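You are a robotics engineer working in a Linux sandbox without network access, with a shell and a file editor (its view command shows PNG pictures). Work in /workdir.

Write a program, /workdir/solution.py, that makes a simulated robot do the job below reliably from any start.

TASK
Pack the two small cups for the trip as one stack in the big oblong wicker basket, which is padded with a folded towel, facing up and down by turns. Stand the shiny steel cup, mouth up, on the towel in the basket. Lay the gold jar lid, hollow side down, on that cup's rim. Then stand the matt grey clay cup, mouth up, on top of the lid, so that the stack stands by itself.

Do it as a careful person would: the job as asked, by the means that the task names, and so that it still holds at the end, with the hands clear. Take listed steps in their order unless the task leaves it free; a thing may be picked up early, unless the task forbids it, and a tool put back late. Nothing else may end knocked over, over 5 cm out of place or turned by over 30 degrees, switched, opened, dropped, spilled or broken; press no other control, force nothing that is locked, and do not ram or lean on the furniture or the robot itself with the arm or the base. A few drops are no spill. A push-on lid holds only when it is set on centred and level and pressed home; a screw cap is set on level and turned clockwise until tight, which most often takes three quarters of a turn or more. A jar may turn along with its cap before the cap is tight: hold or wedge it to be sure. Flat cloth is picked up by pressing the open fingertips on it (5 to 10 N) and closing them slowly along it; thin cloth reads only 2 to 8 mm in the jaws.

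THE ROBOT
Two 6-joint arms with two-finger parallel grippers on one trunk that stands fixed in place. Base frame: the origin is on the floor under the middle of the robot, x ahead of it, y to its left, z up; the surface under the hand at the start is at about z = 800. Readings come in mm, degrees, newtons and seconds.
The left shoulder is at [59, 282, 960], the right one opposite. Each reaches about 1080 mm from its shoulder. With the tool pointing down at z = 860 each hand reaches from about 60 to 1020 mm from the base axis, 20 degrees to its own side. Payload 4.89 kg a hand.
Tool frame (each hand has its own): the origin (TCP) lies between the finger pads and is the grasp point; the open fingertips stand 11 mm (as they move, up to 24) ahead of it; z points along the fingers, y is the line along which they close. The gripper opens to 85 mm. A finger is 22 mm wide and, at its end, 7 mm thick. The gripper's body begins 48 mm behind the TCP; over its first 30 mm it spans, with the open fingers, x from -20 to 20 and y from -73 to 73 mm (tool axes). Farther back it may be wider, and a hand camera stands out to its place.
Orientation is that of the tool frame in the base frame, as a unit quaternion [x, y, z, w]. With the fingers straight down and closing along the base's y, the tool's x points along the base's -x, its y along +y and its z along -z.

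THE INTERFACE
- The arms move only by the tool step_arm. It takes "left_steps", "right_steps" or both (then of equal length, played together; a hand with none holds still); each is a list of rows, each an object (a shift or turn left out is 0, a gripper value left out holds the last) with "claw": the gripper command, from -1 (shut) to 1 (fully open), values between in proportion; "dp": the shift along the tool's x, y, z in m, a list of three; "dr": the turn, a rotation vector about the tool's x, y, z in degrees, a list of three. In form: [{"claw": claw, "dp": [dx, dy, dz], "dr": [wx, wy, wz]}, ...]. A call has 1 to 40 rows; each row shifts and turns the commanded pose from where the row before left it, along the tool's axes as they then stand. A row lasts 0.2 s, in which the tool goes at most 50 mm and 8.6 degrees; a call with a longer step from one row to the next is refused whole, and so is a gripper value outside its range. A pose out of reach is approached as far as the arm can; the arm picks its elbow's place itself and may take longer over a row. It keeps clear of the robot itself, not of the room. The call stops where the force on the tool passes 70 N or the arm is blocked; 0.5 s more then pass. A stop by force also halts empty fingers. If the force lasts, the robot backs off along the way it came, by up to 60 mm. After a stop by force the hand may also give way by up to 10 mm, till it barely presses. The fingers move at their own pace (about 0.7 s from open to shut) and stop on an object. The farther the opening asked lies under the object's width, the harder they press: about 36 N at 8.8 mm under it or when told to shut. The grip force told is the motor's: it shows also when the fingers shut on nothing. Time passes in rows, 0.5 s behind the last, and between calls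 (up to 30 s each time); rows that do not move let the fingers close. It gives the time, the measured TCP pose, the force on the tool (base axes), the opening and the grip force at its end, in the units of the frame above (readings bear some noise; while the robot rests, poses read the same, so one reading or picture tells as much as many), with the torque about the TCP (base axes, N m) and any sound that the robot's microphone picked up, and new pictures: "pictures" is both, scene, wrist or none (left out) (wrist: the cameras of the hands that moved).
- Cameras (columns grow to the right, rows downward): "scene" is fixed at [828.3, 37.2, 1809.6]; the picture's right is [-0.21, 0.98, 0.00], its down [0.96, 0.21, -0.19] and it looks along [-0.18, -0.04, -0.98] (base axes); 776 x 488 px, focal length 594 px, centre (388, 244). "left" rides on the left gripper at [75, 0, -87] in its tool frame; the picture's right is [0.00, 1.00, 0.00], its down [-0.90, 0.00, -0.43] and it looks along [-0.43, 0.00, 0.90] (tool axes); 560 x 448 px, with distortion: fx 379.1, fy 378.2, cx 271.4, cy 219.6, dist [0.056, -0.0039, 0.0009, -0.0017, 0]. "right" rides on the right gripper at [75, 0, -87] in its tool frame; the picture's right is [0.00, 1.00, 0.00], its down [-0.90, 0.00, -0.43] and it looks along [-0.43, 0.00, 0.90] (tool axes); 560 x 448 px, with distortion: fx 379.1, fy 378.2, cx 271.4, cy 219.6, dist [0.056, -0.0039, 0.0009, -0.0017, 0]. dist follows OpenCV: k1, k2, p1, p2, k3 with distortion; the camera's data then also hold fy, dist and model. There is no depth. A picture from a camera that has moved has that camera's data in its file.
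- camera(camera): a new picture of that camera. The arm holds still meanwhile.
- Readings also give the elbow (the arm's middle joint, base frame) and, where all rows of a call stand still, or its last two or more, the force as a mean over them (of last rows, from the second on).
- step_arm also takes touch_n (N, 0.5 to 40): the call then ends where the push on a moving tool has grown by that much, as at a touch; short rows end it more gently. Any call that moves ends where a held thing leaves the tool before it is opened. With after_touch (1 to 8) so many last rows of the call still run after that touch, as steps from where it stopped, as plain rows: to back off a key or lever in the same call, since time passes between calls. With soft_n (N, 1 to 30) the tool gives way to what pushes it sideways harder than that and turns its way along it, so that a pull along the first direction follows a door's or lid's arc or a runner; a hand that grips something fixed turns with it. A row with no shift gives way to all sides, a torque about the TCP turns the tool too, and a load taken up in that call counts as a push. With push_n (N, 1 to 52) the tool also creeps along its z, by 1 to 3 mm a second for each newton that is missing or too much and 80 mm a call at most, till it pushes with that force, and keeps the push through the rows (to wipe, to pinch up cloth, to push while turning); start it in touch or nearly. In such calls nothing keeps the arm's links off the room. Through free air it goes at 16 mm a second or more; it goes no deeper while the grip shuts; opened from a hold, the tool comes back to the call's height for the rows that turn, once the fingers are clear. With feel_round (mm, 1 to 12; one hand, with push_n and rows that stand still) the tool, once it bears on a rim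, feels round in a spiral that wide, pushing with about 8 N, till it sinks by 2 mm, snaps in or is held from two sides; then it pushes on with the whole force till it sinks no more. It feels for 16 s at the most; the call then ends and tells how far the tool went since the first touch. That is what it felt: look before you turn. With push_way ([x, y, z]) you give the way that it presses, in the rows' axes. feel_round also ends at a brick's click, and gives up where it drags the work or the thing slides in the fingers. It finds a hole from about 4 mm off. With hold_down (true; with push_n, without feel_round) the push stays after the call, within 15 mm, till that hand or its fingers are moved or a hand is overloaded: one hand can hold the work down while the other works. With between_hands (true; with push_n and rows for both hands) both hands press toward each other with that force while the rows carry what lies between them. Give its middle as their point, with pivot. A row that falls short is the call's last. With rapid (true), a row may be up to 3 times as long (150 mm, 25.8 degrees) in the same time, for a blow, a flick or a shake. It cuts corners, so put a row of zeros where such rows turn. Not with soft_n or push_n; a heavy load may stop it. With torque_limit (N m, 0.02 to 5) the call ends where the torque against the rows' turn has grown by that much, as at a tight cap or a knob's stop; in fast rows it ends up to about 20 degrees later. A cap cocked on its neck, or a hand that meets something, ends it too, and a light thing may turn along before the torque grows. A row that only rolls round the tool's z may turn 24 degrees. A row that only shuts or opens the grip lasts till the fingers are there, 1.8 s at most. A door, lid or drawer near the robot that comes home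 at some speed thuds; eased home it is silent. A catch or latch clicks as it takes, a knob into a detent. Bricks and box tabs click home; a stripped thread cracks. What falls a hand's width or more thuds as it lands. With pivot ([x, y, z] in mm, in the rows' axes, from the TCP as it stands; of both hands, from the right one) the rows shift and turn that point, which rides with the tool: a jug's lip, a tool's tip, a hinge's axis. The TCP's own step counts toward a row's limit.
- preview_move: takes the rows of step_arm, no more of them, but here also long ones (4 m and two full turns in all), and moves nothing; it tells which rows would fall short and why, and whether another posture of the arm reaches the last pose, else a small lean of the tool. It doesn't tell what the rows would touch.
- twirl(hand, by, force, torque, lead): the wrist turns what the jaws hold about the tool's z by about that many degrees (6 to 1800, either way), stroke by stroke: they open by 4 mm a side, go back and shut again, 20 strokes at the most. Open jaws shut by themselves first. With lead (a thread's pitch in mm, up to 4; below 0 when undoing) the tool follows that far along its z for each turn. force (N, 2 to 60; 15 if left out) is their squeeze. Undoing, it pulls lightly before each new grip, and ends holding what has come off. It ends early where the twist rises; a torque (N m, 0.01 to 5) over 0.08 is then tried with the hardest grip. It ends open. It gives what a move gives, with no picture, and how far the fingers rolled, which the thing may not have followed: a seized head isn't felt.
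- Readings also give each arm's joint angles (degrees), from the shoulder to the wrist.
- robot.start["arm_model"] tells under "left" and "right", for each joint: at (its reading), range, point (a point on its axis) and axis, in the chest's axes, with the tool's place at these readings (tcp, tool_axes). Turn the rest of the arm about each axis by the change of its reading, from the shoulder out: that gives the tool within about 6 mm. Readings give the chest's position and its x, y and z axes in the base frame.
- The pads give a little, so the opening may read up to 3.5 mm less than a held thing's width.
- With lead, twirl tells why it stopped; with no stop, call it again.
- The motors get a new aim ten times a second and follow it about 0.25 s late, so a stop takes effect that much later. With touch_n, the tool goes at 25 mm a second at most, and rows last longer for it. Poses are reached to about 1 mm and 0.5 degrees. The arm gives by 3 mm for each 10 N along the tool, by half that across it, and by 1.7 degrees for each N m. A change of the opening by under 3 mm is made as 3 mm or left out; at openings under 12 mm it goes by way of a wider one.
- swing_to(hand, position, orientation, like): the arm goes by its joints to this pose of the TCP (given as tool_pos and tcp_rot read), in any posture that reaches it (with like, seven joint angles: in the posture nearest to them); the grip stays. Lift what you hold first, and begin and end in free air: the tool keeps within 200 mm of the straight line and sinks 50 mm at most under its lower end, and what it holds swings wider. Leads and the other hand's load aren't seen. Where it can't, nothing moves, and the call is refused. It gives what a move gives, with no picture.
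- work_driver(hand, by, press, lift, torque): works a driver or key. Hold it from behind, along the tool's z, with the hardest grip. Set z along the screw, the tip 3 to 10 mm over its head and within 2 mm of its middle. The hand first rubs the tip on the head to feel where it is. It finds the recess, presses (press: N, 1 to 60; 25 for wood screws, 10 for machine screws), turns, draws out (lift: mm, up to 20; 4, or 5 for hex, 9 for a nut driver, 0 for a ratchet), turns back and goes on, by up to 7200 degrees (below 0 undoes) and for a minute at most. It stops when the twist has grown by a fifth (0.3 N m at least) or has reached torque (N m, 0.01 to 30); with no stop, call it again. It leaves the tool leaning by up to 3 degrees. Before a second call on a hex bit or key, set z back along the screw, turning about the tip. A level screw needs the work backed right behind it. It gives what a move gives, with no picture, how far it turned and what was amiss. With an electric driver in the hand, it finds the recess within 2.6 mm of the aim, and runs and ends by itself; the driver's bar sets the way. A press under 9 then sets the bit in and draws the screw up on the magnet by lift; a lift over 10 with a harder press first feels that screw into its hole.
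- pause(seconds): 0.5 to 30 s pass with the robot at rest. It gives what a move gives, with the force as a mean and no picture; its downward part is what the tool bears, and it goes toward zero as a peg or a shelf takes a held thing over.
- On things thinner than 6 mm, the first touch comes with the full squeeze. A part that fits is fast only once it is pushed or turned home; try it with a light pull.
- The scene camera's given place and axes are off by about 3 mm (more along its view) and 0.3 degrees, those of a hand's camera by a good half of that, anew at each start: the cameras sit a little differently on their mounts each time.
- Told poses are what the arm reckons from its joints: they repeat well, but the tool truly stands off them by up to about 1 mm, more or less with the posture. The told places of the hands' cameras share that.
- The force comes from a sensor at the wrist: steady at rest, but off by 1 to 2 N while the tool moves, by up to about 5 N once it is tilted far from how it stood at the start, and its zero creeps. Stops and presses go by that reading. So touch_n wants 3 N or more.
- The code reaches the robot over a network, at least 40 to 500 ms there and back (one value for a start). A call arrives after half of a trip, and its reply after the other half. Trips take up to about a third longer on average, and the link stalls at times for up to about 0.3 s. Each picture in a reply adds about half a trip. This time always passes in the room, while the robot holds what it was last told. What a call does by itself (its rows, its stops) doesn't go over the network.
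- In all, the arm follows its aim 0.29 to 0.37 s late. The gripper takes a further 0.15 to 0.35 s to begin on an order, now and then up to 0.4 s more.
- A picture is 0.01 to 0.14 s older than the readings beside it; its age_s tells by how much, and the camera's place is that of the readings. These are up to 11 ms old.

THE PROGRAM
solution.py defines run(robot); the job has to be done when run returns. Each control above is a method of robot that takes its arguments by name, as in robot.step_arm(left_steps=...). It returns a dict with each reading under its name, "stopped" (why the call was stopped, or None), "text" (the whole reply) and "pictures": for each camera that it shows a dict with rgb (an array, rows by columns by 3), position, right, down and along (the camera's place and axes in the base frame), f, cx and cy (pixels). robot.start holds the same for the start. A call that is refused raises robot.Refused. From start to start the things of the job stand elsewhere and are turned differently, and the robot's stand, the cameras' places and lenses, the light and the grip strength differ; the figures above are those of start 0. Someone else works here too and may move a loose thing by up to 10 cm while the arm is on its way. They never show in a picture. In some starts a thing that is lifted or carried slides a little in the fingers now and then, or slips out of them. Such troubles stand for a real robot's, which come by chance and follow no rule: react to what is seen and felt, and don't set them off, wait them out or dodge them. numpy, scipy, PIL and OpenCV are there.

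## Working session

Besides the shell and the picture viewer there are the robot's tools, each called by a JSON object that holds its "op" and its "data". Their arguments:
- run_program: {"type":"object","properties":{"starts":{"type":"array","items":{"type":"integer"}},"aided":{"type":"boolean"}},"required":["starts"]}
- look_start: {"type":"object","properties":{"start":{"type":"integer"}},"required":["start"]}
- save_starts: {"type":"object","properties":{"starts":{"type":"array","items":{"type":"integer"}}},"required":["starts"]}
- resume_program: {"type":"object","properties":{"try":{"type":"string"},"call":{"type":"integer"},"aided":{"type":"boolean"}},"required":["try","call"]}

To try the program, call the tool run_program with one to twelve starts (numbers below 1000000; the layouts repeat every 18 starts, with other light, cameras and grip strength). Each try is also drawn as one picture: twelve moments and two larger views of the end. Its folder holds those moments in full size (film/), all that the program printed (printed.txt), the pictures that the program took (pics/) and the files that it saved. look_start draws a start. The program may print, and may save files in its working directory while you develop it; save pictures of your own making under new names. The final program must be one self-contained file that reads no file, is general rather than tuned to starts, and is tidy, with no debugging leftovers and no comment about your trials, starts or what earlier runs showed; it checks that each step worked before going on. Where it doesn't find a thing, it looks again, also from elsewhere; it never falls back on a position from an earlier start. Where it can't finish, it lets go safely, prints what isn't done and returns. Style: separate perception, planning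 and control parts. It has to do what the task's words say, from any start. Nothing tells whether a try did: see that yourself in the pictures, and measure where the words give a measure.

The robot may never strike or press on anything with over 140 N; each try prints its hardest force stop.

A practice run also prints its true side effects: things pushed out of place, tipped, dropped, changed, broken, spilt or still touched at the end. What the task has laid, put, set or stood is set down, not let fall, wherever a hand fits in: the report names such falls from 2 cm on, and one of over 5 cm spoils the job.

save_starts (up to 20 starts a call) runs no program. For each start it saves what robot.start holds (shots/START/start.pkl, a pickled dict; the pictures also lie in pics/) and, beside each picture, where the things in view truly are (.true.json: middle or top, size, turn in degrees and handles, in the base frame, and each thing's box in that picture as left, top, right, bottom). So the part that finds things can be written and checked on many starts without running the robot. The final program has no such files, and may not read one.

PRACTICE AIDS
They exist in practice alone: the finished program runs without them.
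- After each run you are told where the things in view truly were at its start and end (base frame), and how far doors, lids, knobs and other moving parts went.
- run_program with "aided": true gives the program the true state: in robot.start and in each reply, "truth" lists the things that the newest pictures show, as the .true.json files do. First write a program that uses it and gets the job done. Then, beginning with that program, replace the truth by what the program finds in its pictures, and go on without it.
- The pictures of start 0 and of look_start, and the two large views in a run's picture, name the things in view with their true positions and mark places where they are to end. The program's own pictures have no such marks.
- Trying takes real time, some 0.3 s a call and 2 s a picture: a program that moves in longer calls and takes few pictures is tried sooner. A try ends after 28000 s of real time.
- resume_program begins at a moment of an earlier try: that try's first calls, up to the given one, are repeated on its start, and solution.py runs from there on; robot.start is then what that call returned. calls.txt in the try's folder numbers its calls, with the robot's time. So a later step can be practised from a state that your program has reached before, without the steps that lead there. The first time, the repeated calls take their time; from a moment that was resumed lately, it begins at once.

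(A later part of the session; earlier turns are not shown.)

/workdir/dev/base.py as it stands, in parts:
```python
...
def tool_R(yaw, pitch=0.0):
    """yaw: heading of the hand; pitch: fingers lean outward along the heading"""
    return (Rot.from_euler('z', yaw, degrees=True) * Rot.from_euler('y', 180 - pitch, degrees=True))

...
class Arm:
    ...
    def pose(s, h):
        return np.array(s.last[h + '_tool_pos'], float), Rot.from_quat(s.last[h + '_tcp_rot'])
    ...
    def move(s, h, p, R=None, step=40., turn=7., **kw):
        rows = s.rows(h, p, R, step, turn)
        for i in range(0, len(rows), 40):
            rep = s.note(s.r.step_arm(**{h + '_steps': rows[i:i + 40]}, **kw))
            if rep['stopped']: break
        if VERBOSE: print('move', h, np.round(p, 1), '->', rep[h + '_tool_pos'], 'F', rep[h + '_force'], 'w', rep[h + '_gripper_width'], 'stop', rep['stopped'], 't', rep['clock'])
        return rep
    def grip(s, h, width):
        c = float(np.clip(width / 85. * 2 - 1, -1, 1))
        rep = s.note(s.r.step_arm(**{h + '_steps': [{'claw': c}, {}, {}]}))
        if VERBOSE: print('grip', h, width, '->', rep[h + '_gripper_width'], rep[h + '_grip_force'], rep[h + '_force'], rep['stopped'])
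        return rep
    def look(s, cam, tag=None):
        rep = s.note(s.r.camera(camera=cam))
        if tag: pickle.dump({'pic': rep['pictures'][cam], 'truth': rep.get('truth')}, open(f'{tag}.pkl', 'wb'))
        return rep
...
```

{"op": "run_program", "data": {"starts": [1,2,3,4,6,8,9,12], "aided": true}}

```text
start 1: the program ran to its end; ended at 193 s after 130 calls; force stops 0; side effects: none; picture: runs/007_start1/film.png
truly, at the start (base frame, mm): dosing cup middle [850.0, -100.0, 830.0], turned 0.0 degrees; folded tea towel middle [800.0, 180.0, 816.0], turned 0.0 degrees; lid middle [750.0, -80.0, 807.0], turned 0.0 degrees; unfired clay cup middle [850.0, -200.0, 828.0], turned 0.0 degrees; stapler arm middle [470.0, -369.0, 841.0], turned to -0.0 degrees (shut 0.0, open 9.0); tape dispenser middle [570.0, -370.0, 836.0], turned 95.0 degrees; banding wheel head middle [557.0, 220.0, 885.0], turned to -0.0 degrees (shut 0.0, open 360.0); stapler middle [470.0, -370.0, 816.0], turned 90.0 degrees; card reader middle [620.0, -233.0, 827.0], turned 90.0 degrees; card reader five key middle [661.0, -233.0, 831.0], slid to -0.0 (shut 0.0, open 2.0); card reader cancel key middle [693.0, -249.0, 825.0], slid to -0.0 (shut 0.0, open 2.0); card reader enter key middle [693.0, -216.0, 825.0], slid to -0.0 (shut 0.0, open 2.0); calculator 7 key middle [780.0, -366.0, 824.0], slid to -0.0 (shut 0.0, open 3.0); calculator 8 key middle [780.0, -335.0, 824.0], slid to -0.0 (shut 0.0, open 3.0); banding wheel middle [550.0, 220.0, 830.0], turned 90.0 degrees; calculator 9 key middle [780.0, -304.0, 824.0], slid to -0.0 (shut 0.0, open 3.0)
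truly, at the end (base frame, mm): dosing cup middle [800.0, 181.0, 855.0], turned -6.0 degrees; folded tea towel middle [800.0, 180.0, 816.0], turned 0.0 degrees; lid middle [803.0, 187.0, 892.0], turned -58.0 degrees; unfired clay cup middle [807.0, 190.0, 926.0], turned 30.0 degrees; spare jar lid middle [470.0, 520.0, 872.0], turned -90.0 degrees; stapler arm middle [470.0, -369.0, 841.0], turned to -0.0 degrees (shut 0.0, open 9.0); plain terracotta pot middle [500.0, 380.0, 846.0], turned 0.0 degrees; banding wheel head middle [557.0, 220.0, 885.0], turned to -0.0 degrees (shut 0.0, open 360.0); stapler middle [470.0, -370.0, 816.0], turned 90.0 degrees; spare jar middle [470.0, 520.0, 837.0], turned -90.0 degrees; tape dispenser middle [570.0, -370.0, 836.0], turned 95.0 degrees; cone of red wool middle [690.0, 420.0, 865.0], turned 0.0 degrees; banding wheel middle [550.0, 220.0, 830.0], turned 90.0 degrees; card reader middle [620.0, -233.0, 827.0], turned 90.0 degrees; seed bead jar middle [490.0, 620.0, 837.0], turned -90.0 degrees; yarn core middle [670.0, 540.0, 842.0], turned 0.0 degrees
truly, parts that move: stapler arm turns from 0 (shut) to 9 (open) degrees: -0 at the start, -0 to -0 on the way, -0 at the end; banding wheel head turns from 0 (shut) to 360 (open) degrees: -0 at the start, -0 to -0 on the way, -0 at the end; card reader five key slides from 0 (shut) to 2 (open) mm: -0 at the start, -0 to -0 on the way, -0 at the end; card reader cancel key slides from 0 (shut) to 2 (open) mm: -0 at the start, -0 to -0 on the way, -0 at the end; card reader enter key slides from 0 (shut) to 2 (open) mm: -0 at the start, -0 to -0 on the way, -0 at the end; calculator 7 key slides from 0 (shut) to 3 (open) mm: -0 at the start, -0 to -0 on the way, -0 at the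 end; calculator 8 key slides from 0 (shut) to 3 (open) mm: -0 at the start, -0 to -0 on the way, -0 at the end; calculator 9 key slides from 0 (shut) to 3 (open) mm: -0 at the start, -0 to -0 on the way, -0 at the end

start 2: the program ran to its end; ended at 182 s after 121 calls; force stops 0; side effects: raw cup tipped; picture: runs/007_start2/film.png
truly, at the start (base frame, mm): dosing cup middle [950.0, -100.0, 830.0], turned 0.0 degrees; folded tea towel middle [900.0, 180.0, 816.0], turned 0.0 degrees; lid middle [850.0, -80.0, 807.0], turned 0.0 degrees; unfired clay cup middle [950.0, -200.0, 828.0], turned 0.0 degrees; banding wheel head middle [657.0, 220.0, 885.0], turned to -0.0 degrees (shut 0.0, open 360.0); plain terracotta pot middle [600.0, 380.0, 846.0], turned 0.0 degrees; banding wheel middle [650.0, 220.0, 830.0], turned 90.0 degrees; stapler arm middle [570.0, -369.0, 841.0], turned to -0.0 degrees (shut 0.0, open 9.0); stapler middle [570.0, -370.0, 816.0], turned 90.0 degrees; spare jar lid middle [570.0, 520.0, 872.0], turned -90.0 degrees; cone of red wool middle [790.0, 420.0, 865.0], turned 0.0 degrees; slip brush middle [553.0, 80.0, 804.0], turned 0.0 degrees; card reader middle [720.0, -233.0, 827.0], turned 90.0 degrees; tape dispenser middle [670.0, -370.0, 836.0], turned 95.0 degrees; spare jar middle [570.0, 520.0, 837.0], turned -90.0 degrees; sheet of wrapping paper middle [640.0, -100.0, 800.0], its own corners [[763.0, -196.0, 800.0], [756.0, 4.0, 800.0], [517.0, -4.0, 801.0], [524.0, -204.0, 800.0]], 100% lying open
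truly, at the end (base frame, mm): dosing cup middle [901.0, 180.0, 855.0], turned -8.0 degrees; folded tea towel middle [900.0, 180.0, 816.0], turned 0.0 degrees; lid middle [901.0, 180.0, 889.0], turned -34.0 degrees; unfired clay cup middle [878.0, -170.0, 831.0], turned 55.0 degrees; calculator minus key middle [942.0, -274.0, 824.0], slid to -0.0 (shut 0.0, open 3.0); calculator times key middle [911.0, -273.0, 824.0], slid to -0.0 (shut 0.0, open 3.0); calculator plus key middle [973.0, -274.0, 824.0], slid to -0.0 (shut 0.0, open 3.0); calculator clear key middle [880.0, -273.0, 824.0], slid to -0.0 (shut 0.0, open 3.0); calculator 3 key middle [942.0, -305.0, 824.0], slid to -0.0 (shut 0.0, open 3.0); calculator 6 key middle [911.0, -304.0, 824.0], slid to -0.0 (shut 0.0, open 3.0); calculator equals key middle [973.0, -305.0, 824.0], slid to -0.0 (shut 0.0, open 3.0); calculator 9 key middle [880.0, -304.0, 824.0], slid to -0.0 (shut 0.0, open 3.0); calculator 2 key middle [942.0, -336.0, 824.0], slid to -0.0 (shut 0.0, open 3.0); calculator 5 key middle [911.0, -335.0, 824.0], slid to -0.0 (shut 0.0, open 3.0); calculator double zero key middle [973.0, -336.0, 824.0], slid to -0.0 (shut 0.0, open 3.0); desk calculator middle [900.0, -320.0, 816.0], turned 90.0 degrees
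truly, parts that move: banding wheel head turns from 0 (shut) to 360 (open) degrees: -0 at the start, -0 to -0 on the way, -0 at the end; stapler arm turns from 0 (shut) to 9 (open) degrees: -0 at the start, -0 to -0 on the way, -0 at the end; card reader five key slides from 0 (shut) to 2 (open) mm: -0 at the start, -0 to -0 on the way, -0 at the end; card reader cancel key slides from 0 (shut) to 2 (open) mm: -0 at the start, -0 to -0 on the way, -0 at the end; card reader enter key slides from 0 (shut) to 2 (open) mm: -0 at the start, -0 to -0 on the way, -0 at the end; calculator clear key slides from 0 (shut) to 3 (open) mm: -0 at the start, -0 to -0 on the way, -0 at the end; calculator 9 key slides from 0 (shut) to 3 (open) mm: -0 at the start, -0 to -0 on the way, -0 at the end; calculator 8 key slides from 0 (shut) to 3 (open) mm: -0 at the start, -0 to -0 on the way, -0 at the end

start 3: the program ran to its end; ended at 268 s after 167 calls; force stops 0; side effects: none; picture: runs/007_start3/film.png
truly, at the start (base frame, mm): dosing cup middle [900.0, -100.0, 830.0], turned 0.0 degrees; folded tea towel middle [850.0, 180.0, 816.0], turned 0.0 degrees; lid middle [800.0, -80.0, 807.0], turned 0.0 degrees; unfired clay cup middle [900.0, -200.0, 828.0], turned 0.0 degrees; stapler arm middle [520.0, -369.0, 841.0], turned to -0.0 degrees (shut 0.0, open 9.0); banding wheel head middle [607.0, 220.0, 885.0], turned to -0.0 degrees (shut 0.0, open 360.0); stapler middle [520.0, -370.0, 816.0], turned 90.0 degrees; tape dispenser middle [620.0, -370.0, 836.0], turned 95.0 degrees; card reader middle [670.0, -233.0, 827.0], turned 90.0 degrees; card reader five key middle [711.0, -233.0, 831.0], slid to -0.0 (shut 0.0, open 2.0); plain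 terracotta pot middle [550.0, 380.0, 846.0], turned 0.0 degrees; banding wheel middle [600.0, 220.0, 830.0], turned 90.0 degrees; card reader cancel key middle [743.0, -249.0, 825.0], slid to -0.0 (shut 0.0, open 2.0); sheet of wrapping paper middle [590.0, -100.0, 800.0], its own corners [[713.0, -196.0, 800.0], [706.0, 4.0, 800.0], [467.0, -4.0, 801.0], [474.0, -204.0, 800.0]], 100% lying open; card reader enter key middle [743.0, -216.0, 825.0], slid to -0.0 (shut 0.0, open 2.0); slip brush middle [503.0, 80.0, 804.0], turned 0.0 degrees
truly, at the end (base frame, mm): dosing cup middle [851.0, 180.0, 855.0], turned 41.0 degrees; folded tea towel middle [850.0, 180.0, 816.0], turned 0.0 degrees; lid middle [854.0, 186.0, 892.0], turned -55.0 degrees; unfired clay cup middle [855.0, 190.0, 926.0], turned 38.0 degrees; spare jar lid middle [520.0, 520.0, 872.0], turned -90.0 degrees; stapler arm middle [520.0, -369.0, 841.0], turned to -0.0 degrees (shut 0.0, open 9.0); plain terracotta pot middle [550.0, 380.0, 846.0], turned 0.0 degrees; stapler middle [520.0, -370.0, 816.0], turned 90.0 degrees; spare jar middle [520.0, 520.0, 837.0], turned -90.0 degrees; banding wheel head middle [607.0, 220.0, 885.0], turned to -0.0 degrees (shut 0.0, open 360.0); tape dispenser middle [620.0, -370.0, 836.0], turned 95.0 degrees; seed bead jar lid middle [540.0, 620.0, 872.0], turned -90.0 degrees; seed bead jar middle [540.0, 620.0, 837.0], turned -90.0 degrees; banding wheel middle [600.0, 220.0, 830.0], turned 90.0 degrees; cone of red wool middle [740.0, 420.0, 865.0], turned 0.0 degrees; card reader middle [670.0, -233.0, 827.0], turned 90.0 degrees
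truly, parts that move: stapler arm turns from 0 (shut) to 9 (open) degrees: -0 at the start, -0 to -0 on the way, -0 at the end; banding wheel head turns from 0 (shut) to 360 (open) degrees: -0 at the start, -0 to -0 on the way, -0 at the end; card reader five key slides from 0 (shut) to 2 (open) mm: -0 at the start, -0 to -0 on the way, -0 at the end; card reader cancel key slides from 0 (shut) to 2 (open) mm: -0 at the start, -0 to -0 on the way, -0 at the end; card reader enter key slides from 0 (shut) to 2 (open) mm: -0 at the start, -0 to -0 on the way, -0 at the end; calculator clear key slides from 0 (shut) to 3 (open) mm: -0 at the start, -0 to -0 on the way, -0 at the end; calculator 9 key slides from 0 (shut) to 3 (open) mm: -0 at the start, -0 to -0 on the way, -0 at the end; calculator times key slides from 0 (shut) to 3 (open) mm: -0 at the start, -0 to -0 on the way, -0 at the end

start 4: the program ran to its end; ended at 201 s after 152 calls; force stops 0; side effects: none; picture: runs/007_start4/film.png
truly, at the start (base frame, mm): dosing cup middle [900.0, -100.0, 830.0], turned 0.0 degrees; folded tea towel middle [850.0, 180.0, 816.0], turned 0.0 degrees; lid middle [800.0, -80.0, 807.0], turned 0.0 degrees; unfired clay cup middle [900.0, -200.0, 828.0], turned 0.0 degrees; banding wheel head middle [607.0, 220.0, 885.0], turned to -0.0 degrees (shut 0.0, open 360.0); slip brush middle [503.0, 80.0, 804.0], turned 0.0 degrees; banding wheel middle [600.0, 220.0, 830.0], turned 90.0 degrees; white slip tin middle [700.0, 0.0, 809.0], turned 0.0 degrees; card reader middle [670.0, -233.0, 827.0], turned 90.0 degrees; stapler arm middle [520.0, -369.0, 841.0], turned to -0.0 degrees (shut 0.0, open 9.0); plain terracotta pot middle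 [550.0, 380.0, 846.0], turned 0.0 degrees; card reader five key middle [711.0, -233.0, 831.0], slid to -0.0 (shut 0.0, open 2.0); sheet of wrapping paper middle [590.0, -100.0, 800.0], its own corners [[713.0, -196.0, 800.0], [706.0, 4.0, 800.0], [467.0, -4.0, 801.0], [474.0, -204.0, 800.0]], 100% lying open; tape dispenser middle [620.0, -370.0, 836.0], turned 95.0 degrees; stapler middle [520.0, -370.0, 816.0], turned 90.0 degrees; card reader cancel key middle [743.0, -249.0, 825.0], slid to -0.0 (shut 0.0, open 2.0)
truly, at the end (base frame, mm): dosing cup middle [849.0, 181.0, 855.0], turned -32.0 degrees; folded tea towel middle [850.0, 180.0, 816.0], turned 0.0 degrees; lid middle [851.0, 186.0, 892.0], turned -52.0 degrees; unfired clay cup middle [852.0, 189.0, 926.0], turned 33.0 degrees; spare jar lid middle [520.0, 520.0, 872.0], turned -90.0 degrees; stapler arm middle [520.0, -369.0, 841.0], turned to -0.0 degrees (shut 0.0, open 9.0); plain terracotta pot middle [550.0, 380.0, 846.0], turned 0.0 degrees; spare jar middle [520.0, 520.0, 837.0], turned -90.0 degrees; stapler middle [520.0, -370.0, 816.0], turned 90.0 degrees; banding wheel head middle [607.0, 220.0, 885.0], turned to -0.0 degrees (shut 0.0, open 360.0); tape dispenser middle [620.0, -370.0, 836.0], turned 95.0 degrees; seed bead jar middle [540.0, 620.0, 837.0], turned -90.0 degrees; banding wheel middle [600.0, 220.0, 830.0], turned 90.0 degrees; cone of red wool middle [740.0, 420.0, 865.0], turned 0.0 degrees; card reader middle [670.0, -233.0, 827.0], turned 90.0 degrees; yarn core middle [720.0, 540.0, 842.0], turned 0.0 degrees
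truly, parts that move: banding wheel head turns from 0 (shut) to 360 (open) degrees: -0 at the start, -0 to -0 on the way, -0 at the end; stapler arm turns from 0 (shut) to 9 (open) degrees: -0 at the start, -0 to -0 on the way, -0 at the end; card reader five key slides from 0 (shut) to 2 (open) mm: -0 at the start, -0 to -0 on the way, -0 at the end; card reader cancel key slides from 0 (shut) to 2 (open) mm: -0 at the start, -0 to -0 on the way, -0 at the end; card reader enter key slides from 0 (shut) to 2 (open) mm: -0 at the start, -0 to -0 on the way, -0 at the end; calculator clear key slides from 0 (shut) to 3 (open) mm: -0 at the start, -0 to -0 on the way, -0 at the end; calculator 9 key slides from 0 (shut) to 3 (open) mm: -0 at the start, -0 to -0 on the way, -0 at the end; calculator times key slides from 0 (shut) to 3 (open) mm: -0 at the start, -0 to -0 on the way, -0 at the end

start 6: the program ran to its end; ended at 156 s after 130 calls; force stops 0; side effects: none; picture: runs/007_start6/film.png
truly, at the start (base frame, mm): dosing cup middle [900.0, -50.0, 830.0], turned 0.0 degrees; folded tea towel middle [850.0, 230.0, 816.0], turned 0.0 degrees; lid middle [800.0, -30.0, 807.0], turned 0.0 degrees; unfired clay cup middle [900.0, -150.0, 828.0], turned 0.0 degrees; stapler arm middle [520.0, -319.0, 841.0], turned to -0.0 degrees (shut 0.0, open 9.0); card reader middle [670.0, -183.0, 827.0], turned 90.0 degrees; card reader five key middle [711.0, -183.0, 831.0], slid to -0.0 (shut 0.0, open 2.0); stapler middle [520.0, -320.0, 816.0], turned 90.0 degrees; tape dispenser middle [620.0, -320.0, 836.0], turned 95.0 degrees; banding wheel head middle [607.0, 270.0, 885.0], turned to -0.0 degrees (shut 0.0, open 360.0); card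 reader cancel key middle [743.0, -199.0, 825.0], slid to -0.0 (shut 0.0, open 2.0); card reader enter key middle [743.0, -166.0, 825.0], slid to -0.0 (shut 0.0, open 2.0); sheet of wrapping paper middle [590.0, -50.0, 800.0], its own corners [[713.0, -146.0, 800.0], [706.0, 54.0, 800.0], [467.0, 46.0, 801.0], [474.0, -154.0, 800.0]], 100% lying open; slip brush middle [503.0, 130.0, 804.0], turned 0.0 degrees; banding wheel middle [600.0, 270.0, 830.0], turned 90.0 degrees; calculator clear key middle [830.0, -223.0, 824.0], slid to -0.0 (shut 0.0, open 3.0)
truly, at the end (base frame, mm): dosing cup middle [850.0, 231.0, 855.0], turned -13.0 degrees; folded tea towel middle [850.0, 230.0, 816.0], turned 0.0 degrees; lid middle [850.0, 239.0, 892.0], turned -54.0 degrees; unfired clay cup middle [852.0, 244.0, 926.0], turned 38.0 degrees; plain terracotta pot middle [550.0, 430.0, 846.0], turned 0.0 degrees; stapler arm middle [520.0, -319.0, 841.0], turned to -0.0 degrees (shut 0.0, open 9.0); banding wheel head middle [607.0, 270.0, 885.0], turned to -0.0 degrees (shut 0.0, open 360.0); spare jar lid middle [520.0, 570.0, 872.0], turned -90.0 degrees; stapler middle [520.0, -320.0, 816.0], turned 90.0 degrees; spare jar middle [520.0, 570.0, 837.0], turned -90.0 degrees; tape dispenser middle [620.0, -320.0, 836.0], turned 95.0 degrees; banding wheel middle [600.0, 270.0, 830.0], turned 90.0 degrees; seed bead jar lid middle [540.0, 670.0, 872.0], turned -90.0 degrees; cone of red wool middle [740.0, 470.0, 865.0], turned 0.0 degrees; seed bead jar middle [540.0, 670.0, 837.0], turned -90.0 degrees; card reader middle [670.0, -183.0, 827.0], turned 90.0 degrees
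truly, parts that move: stapler arm turns from 0 (shut) to 9 (open) degrees: -0 at the start, -0 to -0 on the way, -0 at the end; card reader five key slides from 0 (shut) to 2 (open) mm: -0 at the start, -0 to -0 on the way, -0 at the end; banding wheel head turns from 0 (shut) to 360 (open) degrees: -0 at the start, -0 to -0 on the way, -0 at the end; card reader cancel key slides from 0 (shut) to 2 (open) mm: -0 at the start, -0 to -0 on the way, -0 at the end; card reader enter key slides from 0 (shut) to 2 (open) mm: -0 at the start, -0 to -0 on the way, -0 at the end; calculator clear key slides from 0 (shut) to 3 (open) mm: -0 at the start, -0 to -0 on the way, -0 at the end; calculator 9 key slides from 0 (shut) to 3 (open) mm: -0 at the start, -0 to -0 on the way, -0 at the end; calculator 8 key slides from 0 (shut) to 3 (open) mm: -0 at the start, -0 to -0 on the way, -0 at the end

start 8: the program ran to its end; ended at 206 s after 158 calls; force stops 0; side effects: none; picture: runs/007_start8/film.png
truly, at the start (base frame, mm): dosing cup middle [950.0, -150.0, 830.0], turned 0.0 degrees; folded tea towel middle [900.0, 130.0, 816.0], turned 0.0 degrees; lid middle [850.0, -130.0, 807.0], turned 0.0 degrees; unfired clay cup middle [950.0, -250.0, 828.0], turned 0.0 degrees; banding wheel head middle [657.0, 170.0, 885.0], turned to -0.0 degrees (shut 0.0, open 360.0); banding wheel middle [650.0, 170.0, 830.0], turned 90.0 degrees; slip brush middle [553.0, 30.0, 804.0], turned 0.0 degrees; plain terracotta pot middle [600.0, 330.0, 846.0], turned 0.0 degrees; stapler arm middle [570.0, -419.0, 841.0], turned to -0.0 degrees (shut 0.0, open 9.0); sheet of wrapping paper middle [640.0, -150.0, 800.0], its own corners [[763.0, -246.0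, 800.0], [756.0, -46.0, 800.0], [517.0, -54.0, 801.0], [524.0, -254.0, 800.0]], 100% lying open; stapler middle [570.0, -420.0, 816.0], turned 90.0 degrees; card reader middle [720.0, -283.0, 827.0], turned 90.0 degrees; white slip tin middle [750.0, -50.0, 809.0], turned 0.0 degrees; card reader five key middle [761.0, -283.0, 831.0], slid to -0.0 (shut 0.0, open 2.0); tape dispenser middle [670.0, -420.0, 836.0], turned 95.0 degrees; spare jar lid middle [570.0, 470.0, 872.0], turned -90.0 degrees
truly, at the end (base frame, mm): dosing cup middle [901.0, 130.0, 855.0], turned -8.0 degrees; folded tea towel middle [900.0, 130.0, 816.0], turned 0.0 degrees; lid middle [903.0, 135.0, 892.0], turned -16.0 degrees; unfired clay cup middle [903.0, 137.0, 926.0], turned 36.0 degrees; spare jar lid middle [570.0, 470.0, 872.0], turned -90.0 degrees; stapler arm middle [570.0, -419.0, 841.0], turned to -0.0 degrees (shut 0.0, open 9.0); spare jar middle [570.0, 470.0, 837.0], turned -90.0 degrees; plain terracotta pot middle [600.0, 330.0, 846.0], turned 0.0 degrees; seed bead jar lid middle [590.0, 570.0, 872.0], turned -90.0 degrees; stapler middle [570.0, -420.0, 816.0], turned 90.0 degrees; seed bead jar middle [590.0, 570.0, 837.0], turned -90.0 degrees; tape dispenser middle [670.0, -420.0, 836.0], turned 95.0 degrees; banding wheel head middle [657.0, 170.0, 885.0], turned to -0.0 degrees (shut 0.0, open 360.0); card reader middle [720.0, -283.0, 827.0], turned 90.0 degrees; cone of red wool middle [790.0, 370.0, 865.0], turned 0.0 degrees; yarn core middle [770.0, 490.0, 842.0], turned 0.0 degrees
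truly, parts that move: banding wheel head turns from 0 (shut) to 360 (open) degrees: -0 at the start, -0 to -0 on the way, -0 at the end; stapler arm turns from 0 (shut) to 9 (open) degrees: -0 at the start, -0 to -0 on the way, -0 at the end; card reader five key slides from 0 (shut) to 2 (open) mm: -0 at the start, -0 to -0 on the way, -0 at the end; card reader enter key slides from 0 (shut) to 2 (open) mm: -0 at the start, -0 to -0 on the way, -0 at the end; card reader cancel key slides from 0 (shut) to 2 (open) mm: -0 at the start, -0 to -0 on the way, -0 at the end; calculator clear key slides from 0 (shut) to 3 (open) mm: -0 at the start, -0 to -0 on the way, -0 at the end; calculator 9 key slides from 0 (shut) to 3 (open) mm: -0 at the start, -0 to -0 on the way, -0 at the end; calculator times key slides from 0 (shut) to 3 (open) mm: -0 at the start, -0 to -0 on the way, -0 at the end

start 9: the program ran to its end; ended at 203 s after 158 calls; force stops 0; side effects: none; picture: runs/007_start9/film.png
truly, at the start (base frame, mm): dosing cup middle [950.0, -150.0, 830.0], turned 0.0 degrees; folded tea towel middle [900.0, 130.0, 816.0], turned 0.0 degrees; lid middle [850.0, -130.0, 807.0], turned 0.0 degrees; unfired clay cup middle [950.0, -250.0, 828.0], turned 0.0 degrees; banding wheel head middle [657.0, 170.0, 885.0], turned to -0.0 degrees (shut 0.0, open 360.0); card reader middle [720.0, -283.0, 827.0], turned 90.0 degrees; card reader five key middle [761.0, -283.0, 831.0], slid to -0.0 (shut 0.0, open 2.0); card reader cancel key middle [793.0, -299.0, 825.0], slid to -0.0 (shut 0.0, open 2.0); card reader enter key middle [793.0, -266.0, 825.0], slid to -0.0 (shut 0.0, open 2.0); tape dispenser middle [670.0, -420.0, 836.0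], turned 95.0 degrees; stapler arm middle [570.0, -419.0, 841.0], turned to -0.0 degrees (shut 0.0, open 9.0); stapler middle [570.0, -420.0, 816.0], turned 90.0 degrees; slip brush middle [553.0, 30.0, 804.0], turned 0.0 degrees; banding wheel middle [650.0, 170.0, 830.0], turned 90.0 degrees; calculator clear key middle [880.0, -323.0, 824.0], slid to -0.0 (shut 0.0, open 3.0); calculator 9 key middle [880.0, -354.0, 824.0], slid to -0.0 (shut 0.0, open 3.0)
truly, at the end (base frame, mm): dosing cup middle [901.0, 131.0, 855.0], turned -9.0 degrees; folded tea towel middle [900.0, 130.0, 816.0], turned 0.0 degrees; lid middle [902.0, 137.0, 892.0], turned -23.0 degrees; unfired clay cup middle [904.0, 142.0, 926.0], turned 32.0 degrees; stapler arm middle [570.0, -419.0, 841.0], turned to -0.0 degrees (shut 0.0, open 9.0); plain terracotta pot middle [600.0, 330.0, 846.0], turned 0.0 degrees; stapler middle [570.0, -420.0, 816.0], turned 90.0 degrees; tape dispenser middle [670.0, -420.0, 836.0], turned 95.0 degrees; banding wheel head middle [657.0, 170.0, 885.0], turned to -0.0 degrees (shut 0.0, open 360.0); card reader middle [720.0, -283.0, 827.0], turned 90.0 degrees; banding wheel middle [650.0, 170.0, 830.0], turned 90.0 degrees; card reader five key middle [761.0, -283.0, 831.0], slid to -0.0 (shut 0.0, open 2.0); sheet of wrapping paper middle [640.0, -150.0, 800.0], its own corners [[763.0, -246.0, 800.0], [756.0, -46.0, 800.0], [517.0, -54.0, 801.0], [524.0, -254.0, 800.0]], 100% lying open; card reader cancel key middle [793.0, -299.0, 825.0], slid to -0.0 (shut 0.0, open 2.0); card reader enter key middle [793.0, -266.0, 825.0], slid to -0.0 (shut 0.0, open 2.0)
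truly, parts that move: banding wheel head turns from 0 (shut) to 360 (open) degrees: -0 at the start, -0 to -0 on the way, -0 at the end; card reader five key slides from 0 (shut) to 2 (open) mm: -0 at the start, -0 to -0 on the way, -0 at the end; card reader cancel key slides from 0 (shut) to 2 (open) mm: -0 at the start, -0 to -0 on the way, -0 at the end; card reader enter key slides from 0 (shut) to 2 (open) mm: -0 at the start, -0 to -0 on the way, -0 at the end; stapler arm turns from 0 (shut) to 9 (open) degrees: -0 at the start, -0 to -0 on the way, -0 at the end; calculator clear key slides from 0 (shut) to 3 (open) mm: -0 at the start, -0 to -0 on the way, -0 at the end; calculator 9 key slides from 0 (shut) to 3 (open) mm: -0 at the start, -0 to -0 on the way, -0 at the end; calculator times key slides from 0 (shut) to 3 (open) mm: -0 at the start, -0 to -0 on the way, -0 at the end

start 12: the program ran to its end; ended at 278 s after 181 calls; force stops 0; side effects: none; picture: runs/007_start12/film.png
truly, at the start (base frame, mm): dosing cup middle [950.0, -150.0, 830.0], turned 0.0 degrees; folded tea towel middle [900.0, 130.0, 816.0], turned 0.0 degrees; lid middle [850.0, -130.0, 807.0], turned 0.0 degrees; unfired clay cup middle [950.0, -250.0, 828.0], turned 0.0 degrees; banding wheel head middle [657.0, 170.0, 885.0], turned to -0.0 degrees (shut 0.0, open 360.0); plain terracotta pot middle [600.0, 330.0, 846.0], turned 0.0 degrees; banding wheel middle [650.0, 170.0, 830.0], turned 90.0 degrees; cone of red wool middle [790.0, 370.0, 865.0], turned 0.0 degrees; stapler arm middle [570.0, -419.0, 841.0], turned to -0.0 degrees (shut 0.0, open 9.0); spare jar lid middle [570.0, 470.0, 872.0], turned -90.0 degrees; tape dispenser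 middle [670.0, -420.0, 836.0], turned 95.0 degrees; stapler middle [570.0, -420.0, 816.0], turned 90.0 degrees; card reader middle [720.0, -283.0, 827.0], turned 90.0 degrees; slip brush middle [553.0, 30.0, 804.0], turned 0.0 degrees; wicker basket middle [900.0, 130.0, 865.0], turned 90.0 degrees; spare jar middle [570.0, 470.0, 837.0], turned -90.0 degrees
truly, at the end (base frame, mm): dosing cup middle [900.0, 128.0, 855.0], turned -8.0 degrees; folded tea towel middle [900.0, 130.0, 816.0], turned 0.0 degrees; lid middle [903.0, 137.0, 892.0], turned -17.0 degrees; unfired clay cup middle [904.0, 140.0, 926.0], turned 31.0 degrees; spare jar lid middle [570.0, 470.0, 872.0], turned -90.0 degrees; stapler arm middle [570.0, -419.0, 841.0], turned to -0.0 degrees (shut 0.0, open 9.0); spare jar middle [570.0, 470.0, 837.0], turned -90.0 degrees; plain terracotta pot middle [600.0, 330.0, 846.0], turned 0.0 degrees; stapler middle [570.0, -420.0, 816.0], turned 90.0 degrees; tape dispenser middle [670.0, -420.0, 836.0], turned 95.0 degrees; banding wheel head middle [657.0, 170.0, 885.0], turned to -0.0 degrees (shut 0.0, open 360.0); card reader middle [720.0, -283.0, 827.0], turned 90.0 degrees; yarn core middle [770.0, 490.0, 842.0], turned 0.0 degrees; cone of red wool middle [790.0, 370.0, 865.0], turned 0.0 degrees; banding wheel middle [650.0, 170.0, 830.0], turned 90.0 degrees; card reader five key middle [761.0, -283.0, 831.0], slid to -0.0 (shut 0.0, open 2.0)
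truly, parts that move: banding wheel head turns from 0 (shut) to 360 (open) degrees: -0 at the start, -0 to -0 on the way, -0 at the end; stapler arm turns from 0 (shut) to 9 (open) degrees: -0 at the start, -0 to -0 on the way, -0 at the end; card reader five key slides from 0 (shut) to 2 (open) mm: -0 at the start, -0 to -0 on the way, -0 at the end; card reader enter key slides from 0 (shut) to 2 (open) mm: -0 at the start, -0 to -0 on the way, -0 at the end; card reader cancel key slides from 0 (shut) to 2 (open) mm: -0 at the start, -0 to -0 on the way, -0 at the end; calculator clear key slides from 0 (shut) to 3 (open) mm: -0 at the start, -0 to -0 on the way, -0 at the end; calculator 9 key slides from 0 (shut) to 3 (open) mm: -0 at the start, -0 to -0 on the way, -0 at the end; calculator times key slides from 0 (shut) to 3 (open) mm: -0 at the start, -0 to -0 on the way, -0 at the end
```

```bash
cd /workdir/runs; for s in 1 2 3 4 6 8 9 12; do echo "== $s"; grep -E '!!!!' 007_start$s/log.txt | sed 's/the commanded.*measured one//' | cut -c1-220; grep "in hand" 007_start$s/log.txt | sed 's/ *in hand//' | tr -d '\n' | tr -s ' ' | cut -c1-700; echo; done
```

```text
== 1
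!!!! END [([800.0, 181.0, 855.0], 0), ([803.0, 187.0, 892.0], 0), ([807.0, 190.0, 926.0], 0)]
 [ 3.9 -0.1 18.4] 0 [ 4.4 -0.5 19.1] 1 [ 4.3 0.2 20.5] 1 [-0. -1. 13.9] 1 [-1.4 -0.4 6.7] 1 [-1.2 -0.1 6.4] 1 [ 0.2 0.4 32.7] 1 [ 0. 0. 32.7] 1 [ 0.2 0.1 31.7] 1 [-2.8 -0.6 21.1] 0 [-3.2 0.1 21.5] 0 [-3.3 -0.7 21.6] 0

== 2
!!!! LOST right clay cup tcp [ 941.9 -200.1  924.6] stopped in row 3 (right hand): the held thing left the tool;  [878.0, -170.0, 831.0] tilt 87
!!!! TIPPED clay cup
 [ 5.4 -0. 17.7] 0 [ 5.8 0.1 18. ] 0 [ 8.4 0.3 33.2] 0 [ 2.2 0. 18.9] 0 [ 1.9 0.4 12.2] 1 [ 1.4 0.4 12.8] 1 [ 0.9 0.6 17.9] 0 [ 0.3 -0.3 17.7] 0 [ 0.7 -0.3 17.7] 0 [ 2.5 0. 23.1] 0

== 3
!!!! MOVED steel cup 70 [ 900. -100.  860.] [ 972. -130.  860.] None
!!!! END [([851.0, 180.0, 855.0], 0), ([854.0, 186.0, 892.0], 0), ([855.0, 190.0, 926.0], 0)]
 [ 9.3 -1. 29.9] 0 [ 9.5 -0.6 30.3] 0 [ 9.5 -0.6 30.9] 0 [-0.8 -0.3 18. ] 0 [-0. 0.6 19.4] 0 [-0.3 -0.4 18.4] 0 [-0.8 -0.4 16.3] 0 [-0.4 -0.3 16.3] 0 [-1.1 0. 16.1] 0 [ 0.1 -0.6 21.5] 0 [ 0.3 -0.6 21.5] 0 [ 0.4 -0.1 22.5] 0 [ 1.2 0.3 22.1] 0 [ 1.8 -0. 21.7] 0 [ 0.9 -0.4 22.9] 0

== 4
!!!! LOST left steel cup tcp [881.3 -91.2 948.1] stopped in row 4 (left hand): the held thing left the tool;  [884.0, -101.0, 830.0] tilt 0
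!!!! END [([849.0, 181.0, 855.0], 0), ([851.0, 186.0, 892.0], 0), ([852.0, 189.0, 926.0], 0)]
 [ 7.6 -0.3 18.6] 0 [ 8.2 -0.9 19.4] 0 [ 8.8 -0.5 17. ] 2 [ 9. -0.9 16.1] 2 [-1.1 1.1 15.8] 0 [-1.2 -1.1 15.3] 0 [-1.3 -0.6 15.9] 0 [-0.8 -0.4 20.5] 0 [-0.9 -0.8 20.6] 0 [-0.7 -0.8 20.4] 0 [-1.1 -0.6 24.1] 0 [ 0.2 -0.5 24.4] 1 [ 0.4 -0.6 24.8] 1

== 6
!!!! END [([850.0, 231.0, 855.0], 0), ([850.0, 239.0, 892.0], 1), ([852.0, 244.0, 926.0], 1)]
 [ 4.6 0.9 19.1] 0 [ 6. 0.9 18.2] 0 [ 5.5 0.6 19.1] 0 [-0.2 1.2 17.4] 0 [ 1.4 1. 13.2] 0 [ 1.4 1.2 13.7] 0 [-0.3 -0.1 22.4] 0 [-1. -0.4 22.7] 1 [-0.8 -0.4 22.8] 1 [-0.3 0.9 21.7] 0 [-0. 1.3 21.5] 0 [ 0.3 1.4 21.9] 0

== 8
!!!! END [([901.0, 130.0, 855.0], 0), ([903.0, 135.0, 892.0], 0), ([903.0, 137.0, 926.0], 0)]
 [ 3.6 1.3 18. ] 0 [ 4.3 0.2 18.8] 1 [ 5.2 0.2 18.8] 1 [ 2.3 0.5 18.8] 0 [ 1.9 0.4 19.5] 1 [ 1.3 0.2 19.2] 1 [-0. 0.1 20. ] 0 [ 1.1 -0.5 21. ] 2 [ 0.4 -0.3 20.5] 2 [ 0.7 1.5 15.8] 2 [ 0.7 0.4 16.7] 2 [ 0.7 0.6 16.8] 2 [ 4.7 0.4 21.8] 0 [ 4.3 0.2 21.4] 0 [ 4.6 0.1 21.9] 0

== 9
!!!! END [([901.0, 131.0, 855.0], 0), ([902.0, 137.0, 892.0], 0), ([904.0, 142.0, 926.0], 0)]
 [ 4.4 -0.4 18.5] 0 [ 4.7 -0.1 18.3] 1 [ 4.3 0. 18.8] 1 [ 0.6 1. 18.2] 0 [ 0.2 1.2 18.4] 0 [ 0.8 1.2 17.9] 0 [ 1.4 0.8 18.8] 0 [ 1.4 1.7 18.8] 0 [ 1.9 0.6 18.6] 0 [ 1.9 -0.1 24. ] 1 [ 0.2 -0.1 20.9] 1 [ 0.7 -0. 22. ] 1 [ 2.5 0.7 20.7] 0 [ 2.9 1.1 21.1] 2 [ 3.2 1. 20.5] 2

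== 12
!!!! LOST left clay cup tcp [905.  136.3 995.6] fell short [906.0, 141.0, 926.0] tilt 1
!!!! END [([900.0, 128.0, 855.0], 0), ([903.0, 137.0, 892.0], 1), ([904.0, 140.0, 926.0], 1)]
 [ 3.8 0.6 19.4] 0 [ 3.9 -0.2 19.1] 0 [ 3.6 -0. 20. ] 0 [ 1.2 -0.2 18.2] 0 [ 1.4 -0.7 18.3] 1 [ 0.9 -0.2 18.3] 0 [ 1.5 0.4 19.1] 0 [ 2. 0.2 19.9] 1 [ 1.9 0.5 19.6] 1 [ 2.5 0.4 22.7] 0 [ 3.4 0.4 16.6] 1 [ 4. 0. 17.3] 1 [ 4.9 0.1 22.2] 0 [ 5.1 0.3 22. ] 0 [ 4.3 -0.1 22.4] 1 [ 4.6 -0.2 22.6] 1 [ 4.6 -0.1 22.1] 1
```

```bash
cd /workdir/runs; f() { sed 's/stopped in row/STOP/; s/(.* hand): the//; s/dosing/S/; s/unfire/C/' | cut -c1-175; }; echo == 2; grep -n "" 007_start2/log.txt | awk -F: '/PLAN/{c++} c>=1' | grep -v "near70\|near35\|high" | sed -n '10,20p' | f; echo ...; grep -n -A32 "PLAN left gold" 007_start2/log.txt | tail -22 | f;  echo ...; tail -13 007_start2/log.txt | f; echo == 4;  grep -B9 -m1 "LOST" 007_start4/log.txt | f; echo == 1; grep -A22 "PLAN left gold" 007_start1/log.txt | tail -12 | f
```

```text
== 2
29:   45.3 right 1 [951.3, -100.6, 849.5] 67.2 43.8 [-0.9, -0.7, 1.2]  
30:   46.6 right 1 [951.3, -100.6, 849.5] 67.2 43.9 [-0.8, -0.9, 1.6]  
31:   48.0 right 2 [951.5, -100.5, 860.5] 67.2 43.8 [-0.3, -0.6, -1.4]  
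32:   LOOK 11 lifted [('S', [951.0, -101.0, 842.0], 0), ('lid', [850.0, -80.0, 807.0], 0), ('C', [950.0, -200.0, 828.0], 0)]
33:   in hand [ 5.4 -0.  17.7] 0
34:   50.3 right 3 [950.7, -100.1, 923.4] 67.2 44.1 [-0.1, -0.2, -1.1]  
35:   53.7 right 12 [675.9, -110.8, 923.9] 67.2 43.7 [0.0, -0.4, 0.2]  
36:   LOOK 12 above [('S', [675.0, -111.0, 905.0], 0), ('lid', [850.0, -80.0, 807.0], 0), ('C', [950.0, -200.0, 828.0], 0)]
37:   in hand [ 5.8  0.1 18. ] 0
38:   55.9 right 3 [675.6, -110.4, 864.3] 66.5 40.9 [-1.6, -0.4, 5.2]  
39:   LOOK 13 before [('S', [676.0, -110.0, 830.0], 0), ('lid', [850.0, -80.0, 807.0], 0), ('C', [950.0, -200.0, 828.0], 0)]
...
92-   LOOK 30 near0 [('S', [901.0, 180.0, 855.0], 0), ('lid', [850.0, -80.0, 807.0], 0), ('C', [950.0, -200.0, 828.0], 0)]
93-   127.7 left 1 [846.6, -81.9, 824.1] 59.8 44.1 [0.1, -0.1, 2.1]  
94-   128.9 left 1 [846.6, -81.8, 824.1] 59.8 44.2 [0.0, 0.2, 2.0]  
95-   130.3 left 2 [846.9, -82.2, 835.5] 59.8 43.9 [0.0, 0.1, 0.2]  
96-   LOOK 31 lifted [('S', [901.0, 180.0, 855.0], 0), ('lid', [850.0, -80.0, 818.0], 0), ('C', [950.0, -200.0, 828.0], 0)]
97-   in hand [ 0.9  0.6 17.9] 0
98-   133.1 left 6 [824.1, -71.1, 971.6] 59.8 43.0 [-0.6, -0.6, -0.1]  
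99-   136.4 left 11 [898.7, 186.8, 972.2] 59.8 44.1 [-0.4, -0.1, 1.1]  
100-   LOOK 32 above [('S', [901.0, 180.0, 855.0], 0), ('lid', [903.0, 186.0, 955.0], 0), ('C', [950.0, -200.0, 828.0], 0)]
101-   in hand [ 0.3 -0.3 17.7] 0
102-   138.3 left 2 [899.1, 186.7, 923.3] 59.8 44.0 [-0.2, 0.1, 1.9]  
103-   LOOK 33 before [('S', [901.0, 180.0, 855.0], 0), ('lid', [903.0, 186.0, 906.0], 0), ('C', [950.0, -200.0, 828.0], 0)]
104-   in hand [ 0.7 -0.3 17.7] 0
105-   142.3 left 20 [898.9, 186.8, 908.9] 59.8 44.2 [-0.9, 0.5, 2.3] STOP 13  force on the tool changed 
106-   LOOK 34 touch [('S', [901.0, 180.0, 855.0], 0), ('lid', [903.0, 186.0, 892.0], 0), ('C', [950.0, -200.0, 828.0], 0)]
107-   144.6 left 1 [898.9, 186.8, 908.9] 84.7 0.1 [-1.1, 0.4, 1.8]  
108-   145.8 left 1 [898.9, 186.8, 908.9] 84.7 0.1 [-0.9, 0.7, 1.7]  
109-   147.8 left 5 [880.8, 188.8, 977.3] 84.7 0.0 [0.1, -0.1, 0.1]  
110-   LOOK 35 after [('S', [901.0, 180.0, 855.0], 0), ('lid', [901.0, 180.0, 889.0], 34), ('C', [950.0, -200.0, 828.0], 0)]
111-   149.9 left 2 [881.1, 188.8, 1019.9] 84.7 0.0 [-0.7, 0.0, 1.1]  
112-   LOOK 36 afterhigh [('S', [901.0, 180.0, 855.0], 0), ('lid', [901.0, 180.0, 889.0], 34), ('C', [950.0, -200.0, 828.0], 0)]
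113-PLAN right clay cup Stance(point=array([ 950.        , -200.        ,  850.29725195]), heading=5.493179834460086, pitch=5, cost=np.float64(14.923512936227871)) Stance(poin
...
   LOOK 40 near0 [('S', [901.0, 180.0, 855.0], 0), ('lid', [901.0, 180.0, 889.0], 34), ('C', [950.0, -200.0, 828.0], 0)]
   170.6 right 1 [950.7, -199.1, 850.4] 65.5 43.7 [-0.5, -0.8, 1.1]  
   171.8 right 1 [950.7, -199.1, 850.4] 65.5 44.0 [-0.7, -1.3, 1.0]  
   173.2 right 2 [950.5, -198.9, 862.2] 65.5 43.6 [-0.5, -0.6, -1.3]  
   LOOK 41 lifted [('S', [901.0, 180.0, 855.0], 0), ('lid', [901.0, 180.0, 889.0], 34), ('C', [950.0, -199.0, 839.0], 0)]
   in hand [ 2.5  0.  23.1] 0
   175.4 right 3 [941.9, -200.1, 924.5] 53.9 0.0 [-0.4, 0.0, -0.4] STOP 3  held thing left the tool; 
   179.4 right 1 [941.9, -200.1, 924.6] 85.0 0.1 [-0.6, 0.0, -0.5]  
   180.6 right 1 [941.9, -200.1, 924.6] 85.0 0.0 [-0.2, -0.1, -0.4]  
   LOOK 42 lost [('S', [901.0, 180.0, 855.0], 0), ('lid', [901.0, 180.0, 889.0], 34), ('C', [878.0, -170.0, 831.0], 87)]
   LOOK 43 lost [('S', [901.0, 180.0, 855.0], 0), ('lid', [901.0, 180.0, 889.0], 34), ('C', [878.0, -170.0, 831.0], 87)]
!!!! LOST right clay cup tcp [ 941.9 -200.1  924.6] STOP 3  held thing left the tool; the commanded pose is now the measured one [878.0, -170.0, 831.0] tilt 87
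!!!! TIPPED clay cup
== 4
   43.4 left 1 [900.6, -99.8, 850.8] 67.2 32.8 [-0.6, -0.2, 1.8]  
   44.6 left 2 [900.8, -100.1, 862.1] 67.2 32.7 [-1.0, -0.9, -0.5]  
   LOOK 11 lifted [('S', [900.0, -100.0, 842.0], 0), ('lid', [800.0, -80.0, 807.0], 0), ('C', [900.0, -200.0, 828.0], 0)]
   in hand [ 7.6 -0.3 18.6] 0
   46.3 left 6 [881.0, -91.3, 948.5] 54.4 0.1 [-0.8, 0.3, -0.1] STOP 4  held thing left the tool;  
   50.2 left 1 [881.2, -91.2, 948.1] 85.3 0.0 [-0.5, 0.0, -0.4]  
   51.2 left 1 [881.3, -91.2, 948.1] 85.3 0.2 [-0.8, -0.1, -0.4]  
   LOOK 12 lost [('S', [884.0, -101.0, 830.0], 0), ('lid', [800.0, -80.0, 807.0], 0), ('C', [900.0, -200.0, 828.0], 0)]
   LOOK 13 lost [('S', [884.0, -101.0, 830.0], 0), ('lid', [800.0, -80.0, 807.0], 0), ('C', [900.0, -200.0, 828.0], 0)]
!!!! LOST left steel cup tcp [881.3 -91.2 948.1] STOP 4  held thing left the tool; the commanded pose is now the measured one [884.0, -101.0, 830.0] tilt 0
== 1
   LOOK 20 near0 [('S', [800.0, 181.0, 855.0], 0), ('lid', [750.0, -80.0, 807.0], 0), ('C', [850.0, -200.0, 828.0], 0)]
   85.3 left 1 [749.2, -79.5, 824.3] 60.9 30.9 [0.2, -0.1, 1.1]  
   86.5 left 1 [749.2, -79.5, 824.3] 60.9 30.3 [0.5, -0.1, 1.2]  
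   87.9 left 2 [749.2, -79.4, 835.9] 60.3 30.9 [-0.2, -0.1, -0.4]  
   LOOK 21 lifted [('S', [800.0, 181.0, 855.0], 0), ('lid', [750.0, -80.0, 822.0], 1), ('C', [850.0, -200.0, 828.0], 0)]
   in hand [-0.  -1.  13.9] 1
   90.5 left 6 [748.3, -79.9, 971.6] 60.3 30.7 [-0.4, 0.1, -0.1]  
   94.1 left 13 [801.7, 187.6, 971.7] 60.3 30.7 [-0.1, -0.4, 0.1]  
   LOOK 22 above [('S', [800.0, 181.0, 855.0], 0), ('lid', [803.0, 187.0, 965.0], 1), ('C', [850.0, -200.0, 828.0], 0)]
   in hand [-1.4 -0.4  6.7] 1
   96.0 left 2 [801.8, 187.3, 922.4] 60.3 30.9 [-0.5, -0.2, 0.6]  
   LOOK 23 before [('S', [800.0, 181.0, 855.0], 0), ('lid', [803.0, 187.0, 916.0], 1), ('C', [850.0, -200.0, 828.0], 0)]
```

```bash
cd /workdir; cat > dev/e7.py <<'EOF'
S, L, C, T = 'dosing cup', 'lid', 'unfired clay cup', 'folded tea towel'
def run(robot):
    a = Arm(robot); h = 'right'
    def P(nm): return np.array(a.truth[nm]['centre'], float)
    steel, home = P(S), P(L)
    rng = np.random.default_rng(1)
    yaw = 0; R = tool_R(yaw, 0)
    p = P(L); a.grip(h, 80)
    a.move(h, [p[0], p[1], 900], R); a.move(h, [p[0], p[1], 823], R); a.grip(h, 55)
    a.move(h, [p[0], p[1], 895], R)
    out = []
    def put(d):
        t = steel + R.apply([0, 1, 0]) * d
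        a.move(h, [t[0], t[1], 887], R); a.move(h, [t[0], t[1], 874], R, step=1, touch_n=3)
        return a.pose(h)[0]
    for trial in range(16):
        yaw = rng.uniform(0, 40); R = tool_R(yaw, 0)
        q = put(10); a.grip(h, 68)
        yaw += rng.uniform(-15, 15); R = tool_R(yaw, 0)
        a.move(h, [q[0], q[1], 883], R); a.grip(h, 55); a.move(h, [q[0], q[1], 888], R)
        line = ''
        for d in (9, 7.5, 6.5, 5.5, 4.5):
            q = put(d)
            a.grip(h, 62); a.look(h, f't{trial}_d{d}')
            tilt = a.truth[L]['tilt']; steel = P(S)
            line += f' {(q - steel) @ R.apply([0, 1, 0]):.1f}/{np.linalg.norm((P(L) - steel)[:2]):.1f}:{tilt}'
            a.grip(h, 55); a.move(h, [q[0], q[1], 888], R)
            if tilt > 1: break
        out.append(f'cup {(yaw + 90 - a.truth[S]["yaw"]) % 25.71:.0f} lid {(yaw + 90 - a.truth[L]["yaw"]) % 90:.0f}' + line)
    print('\n'.join(out))
EOF
cat dev/base.py dev/e7.py > solution.py
```

```text
(no output)
```

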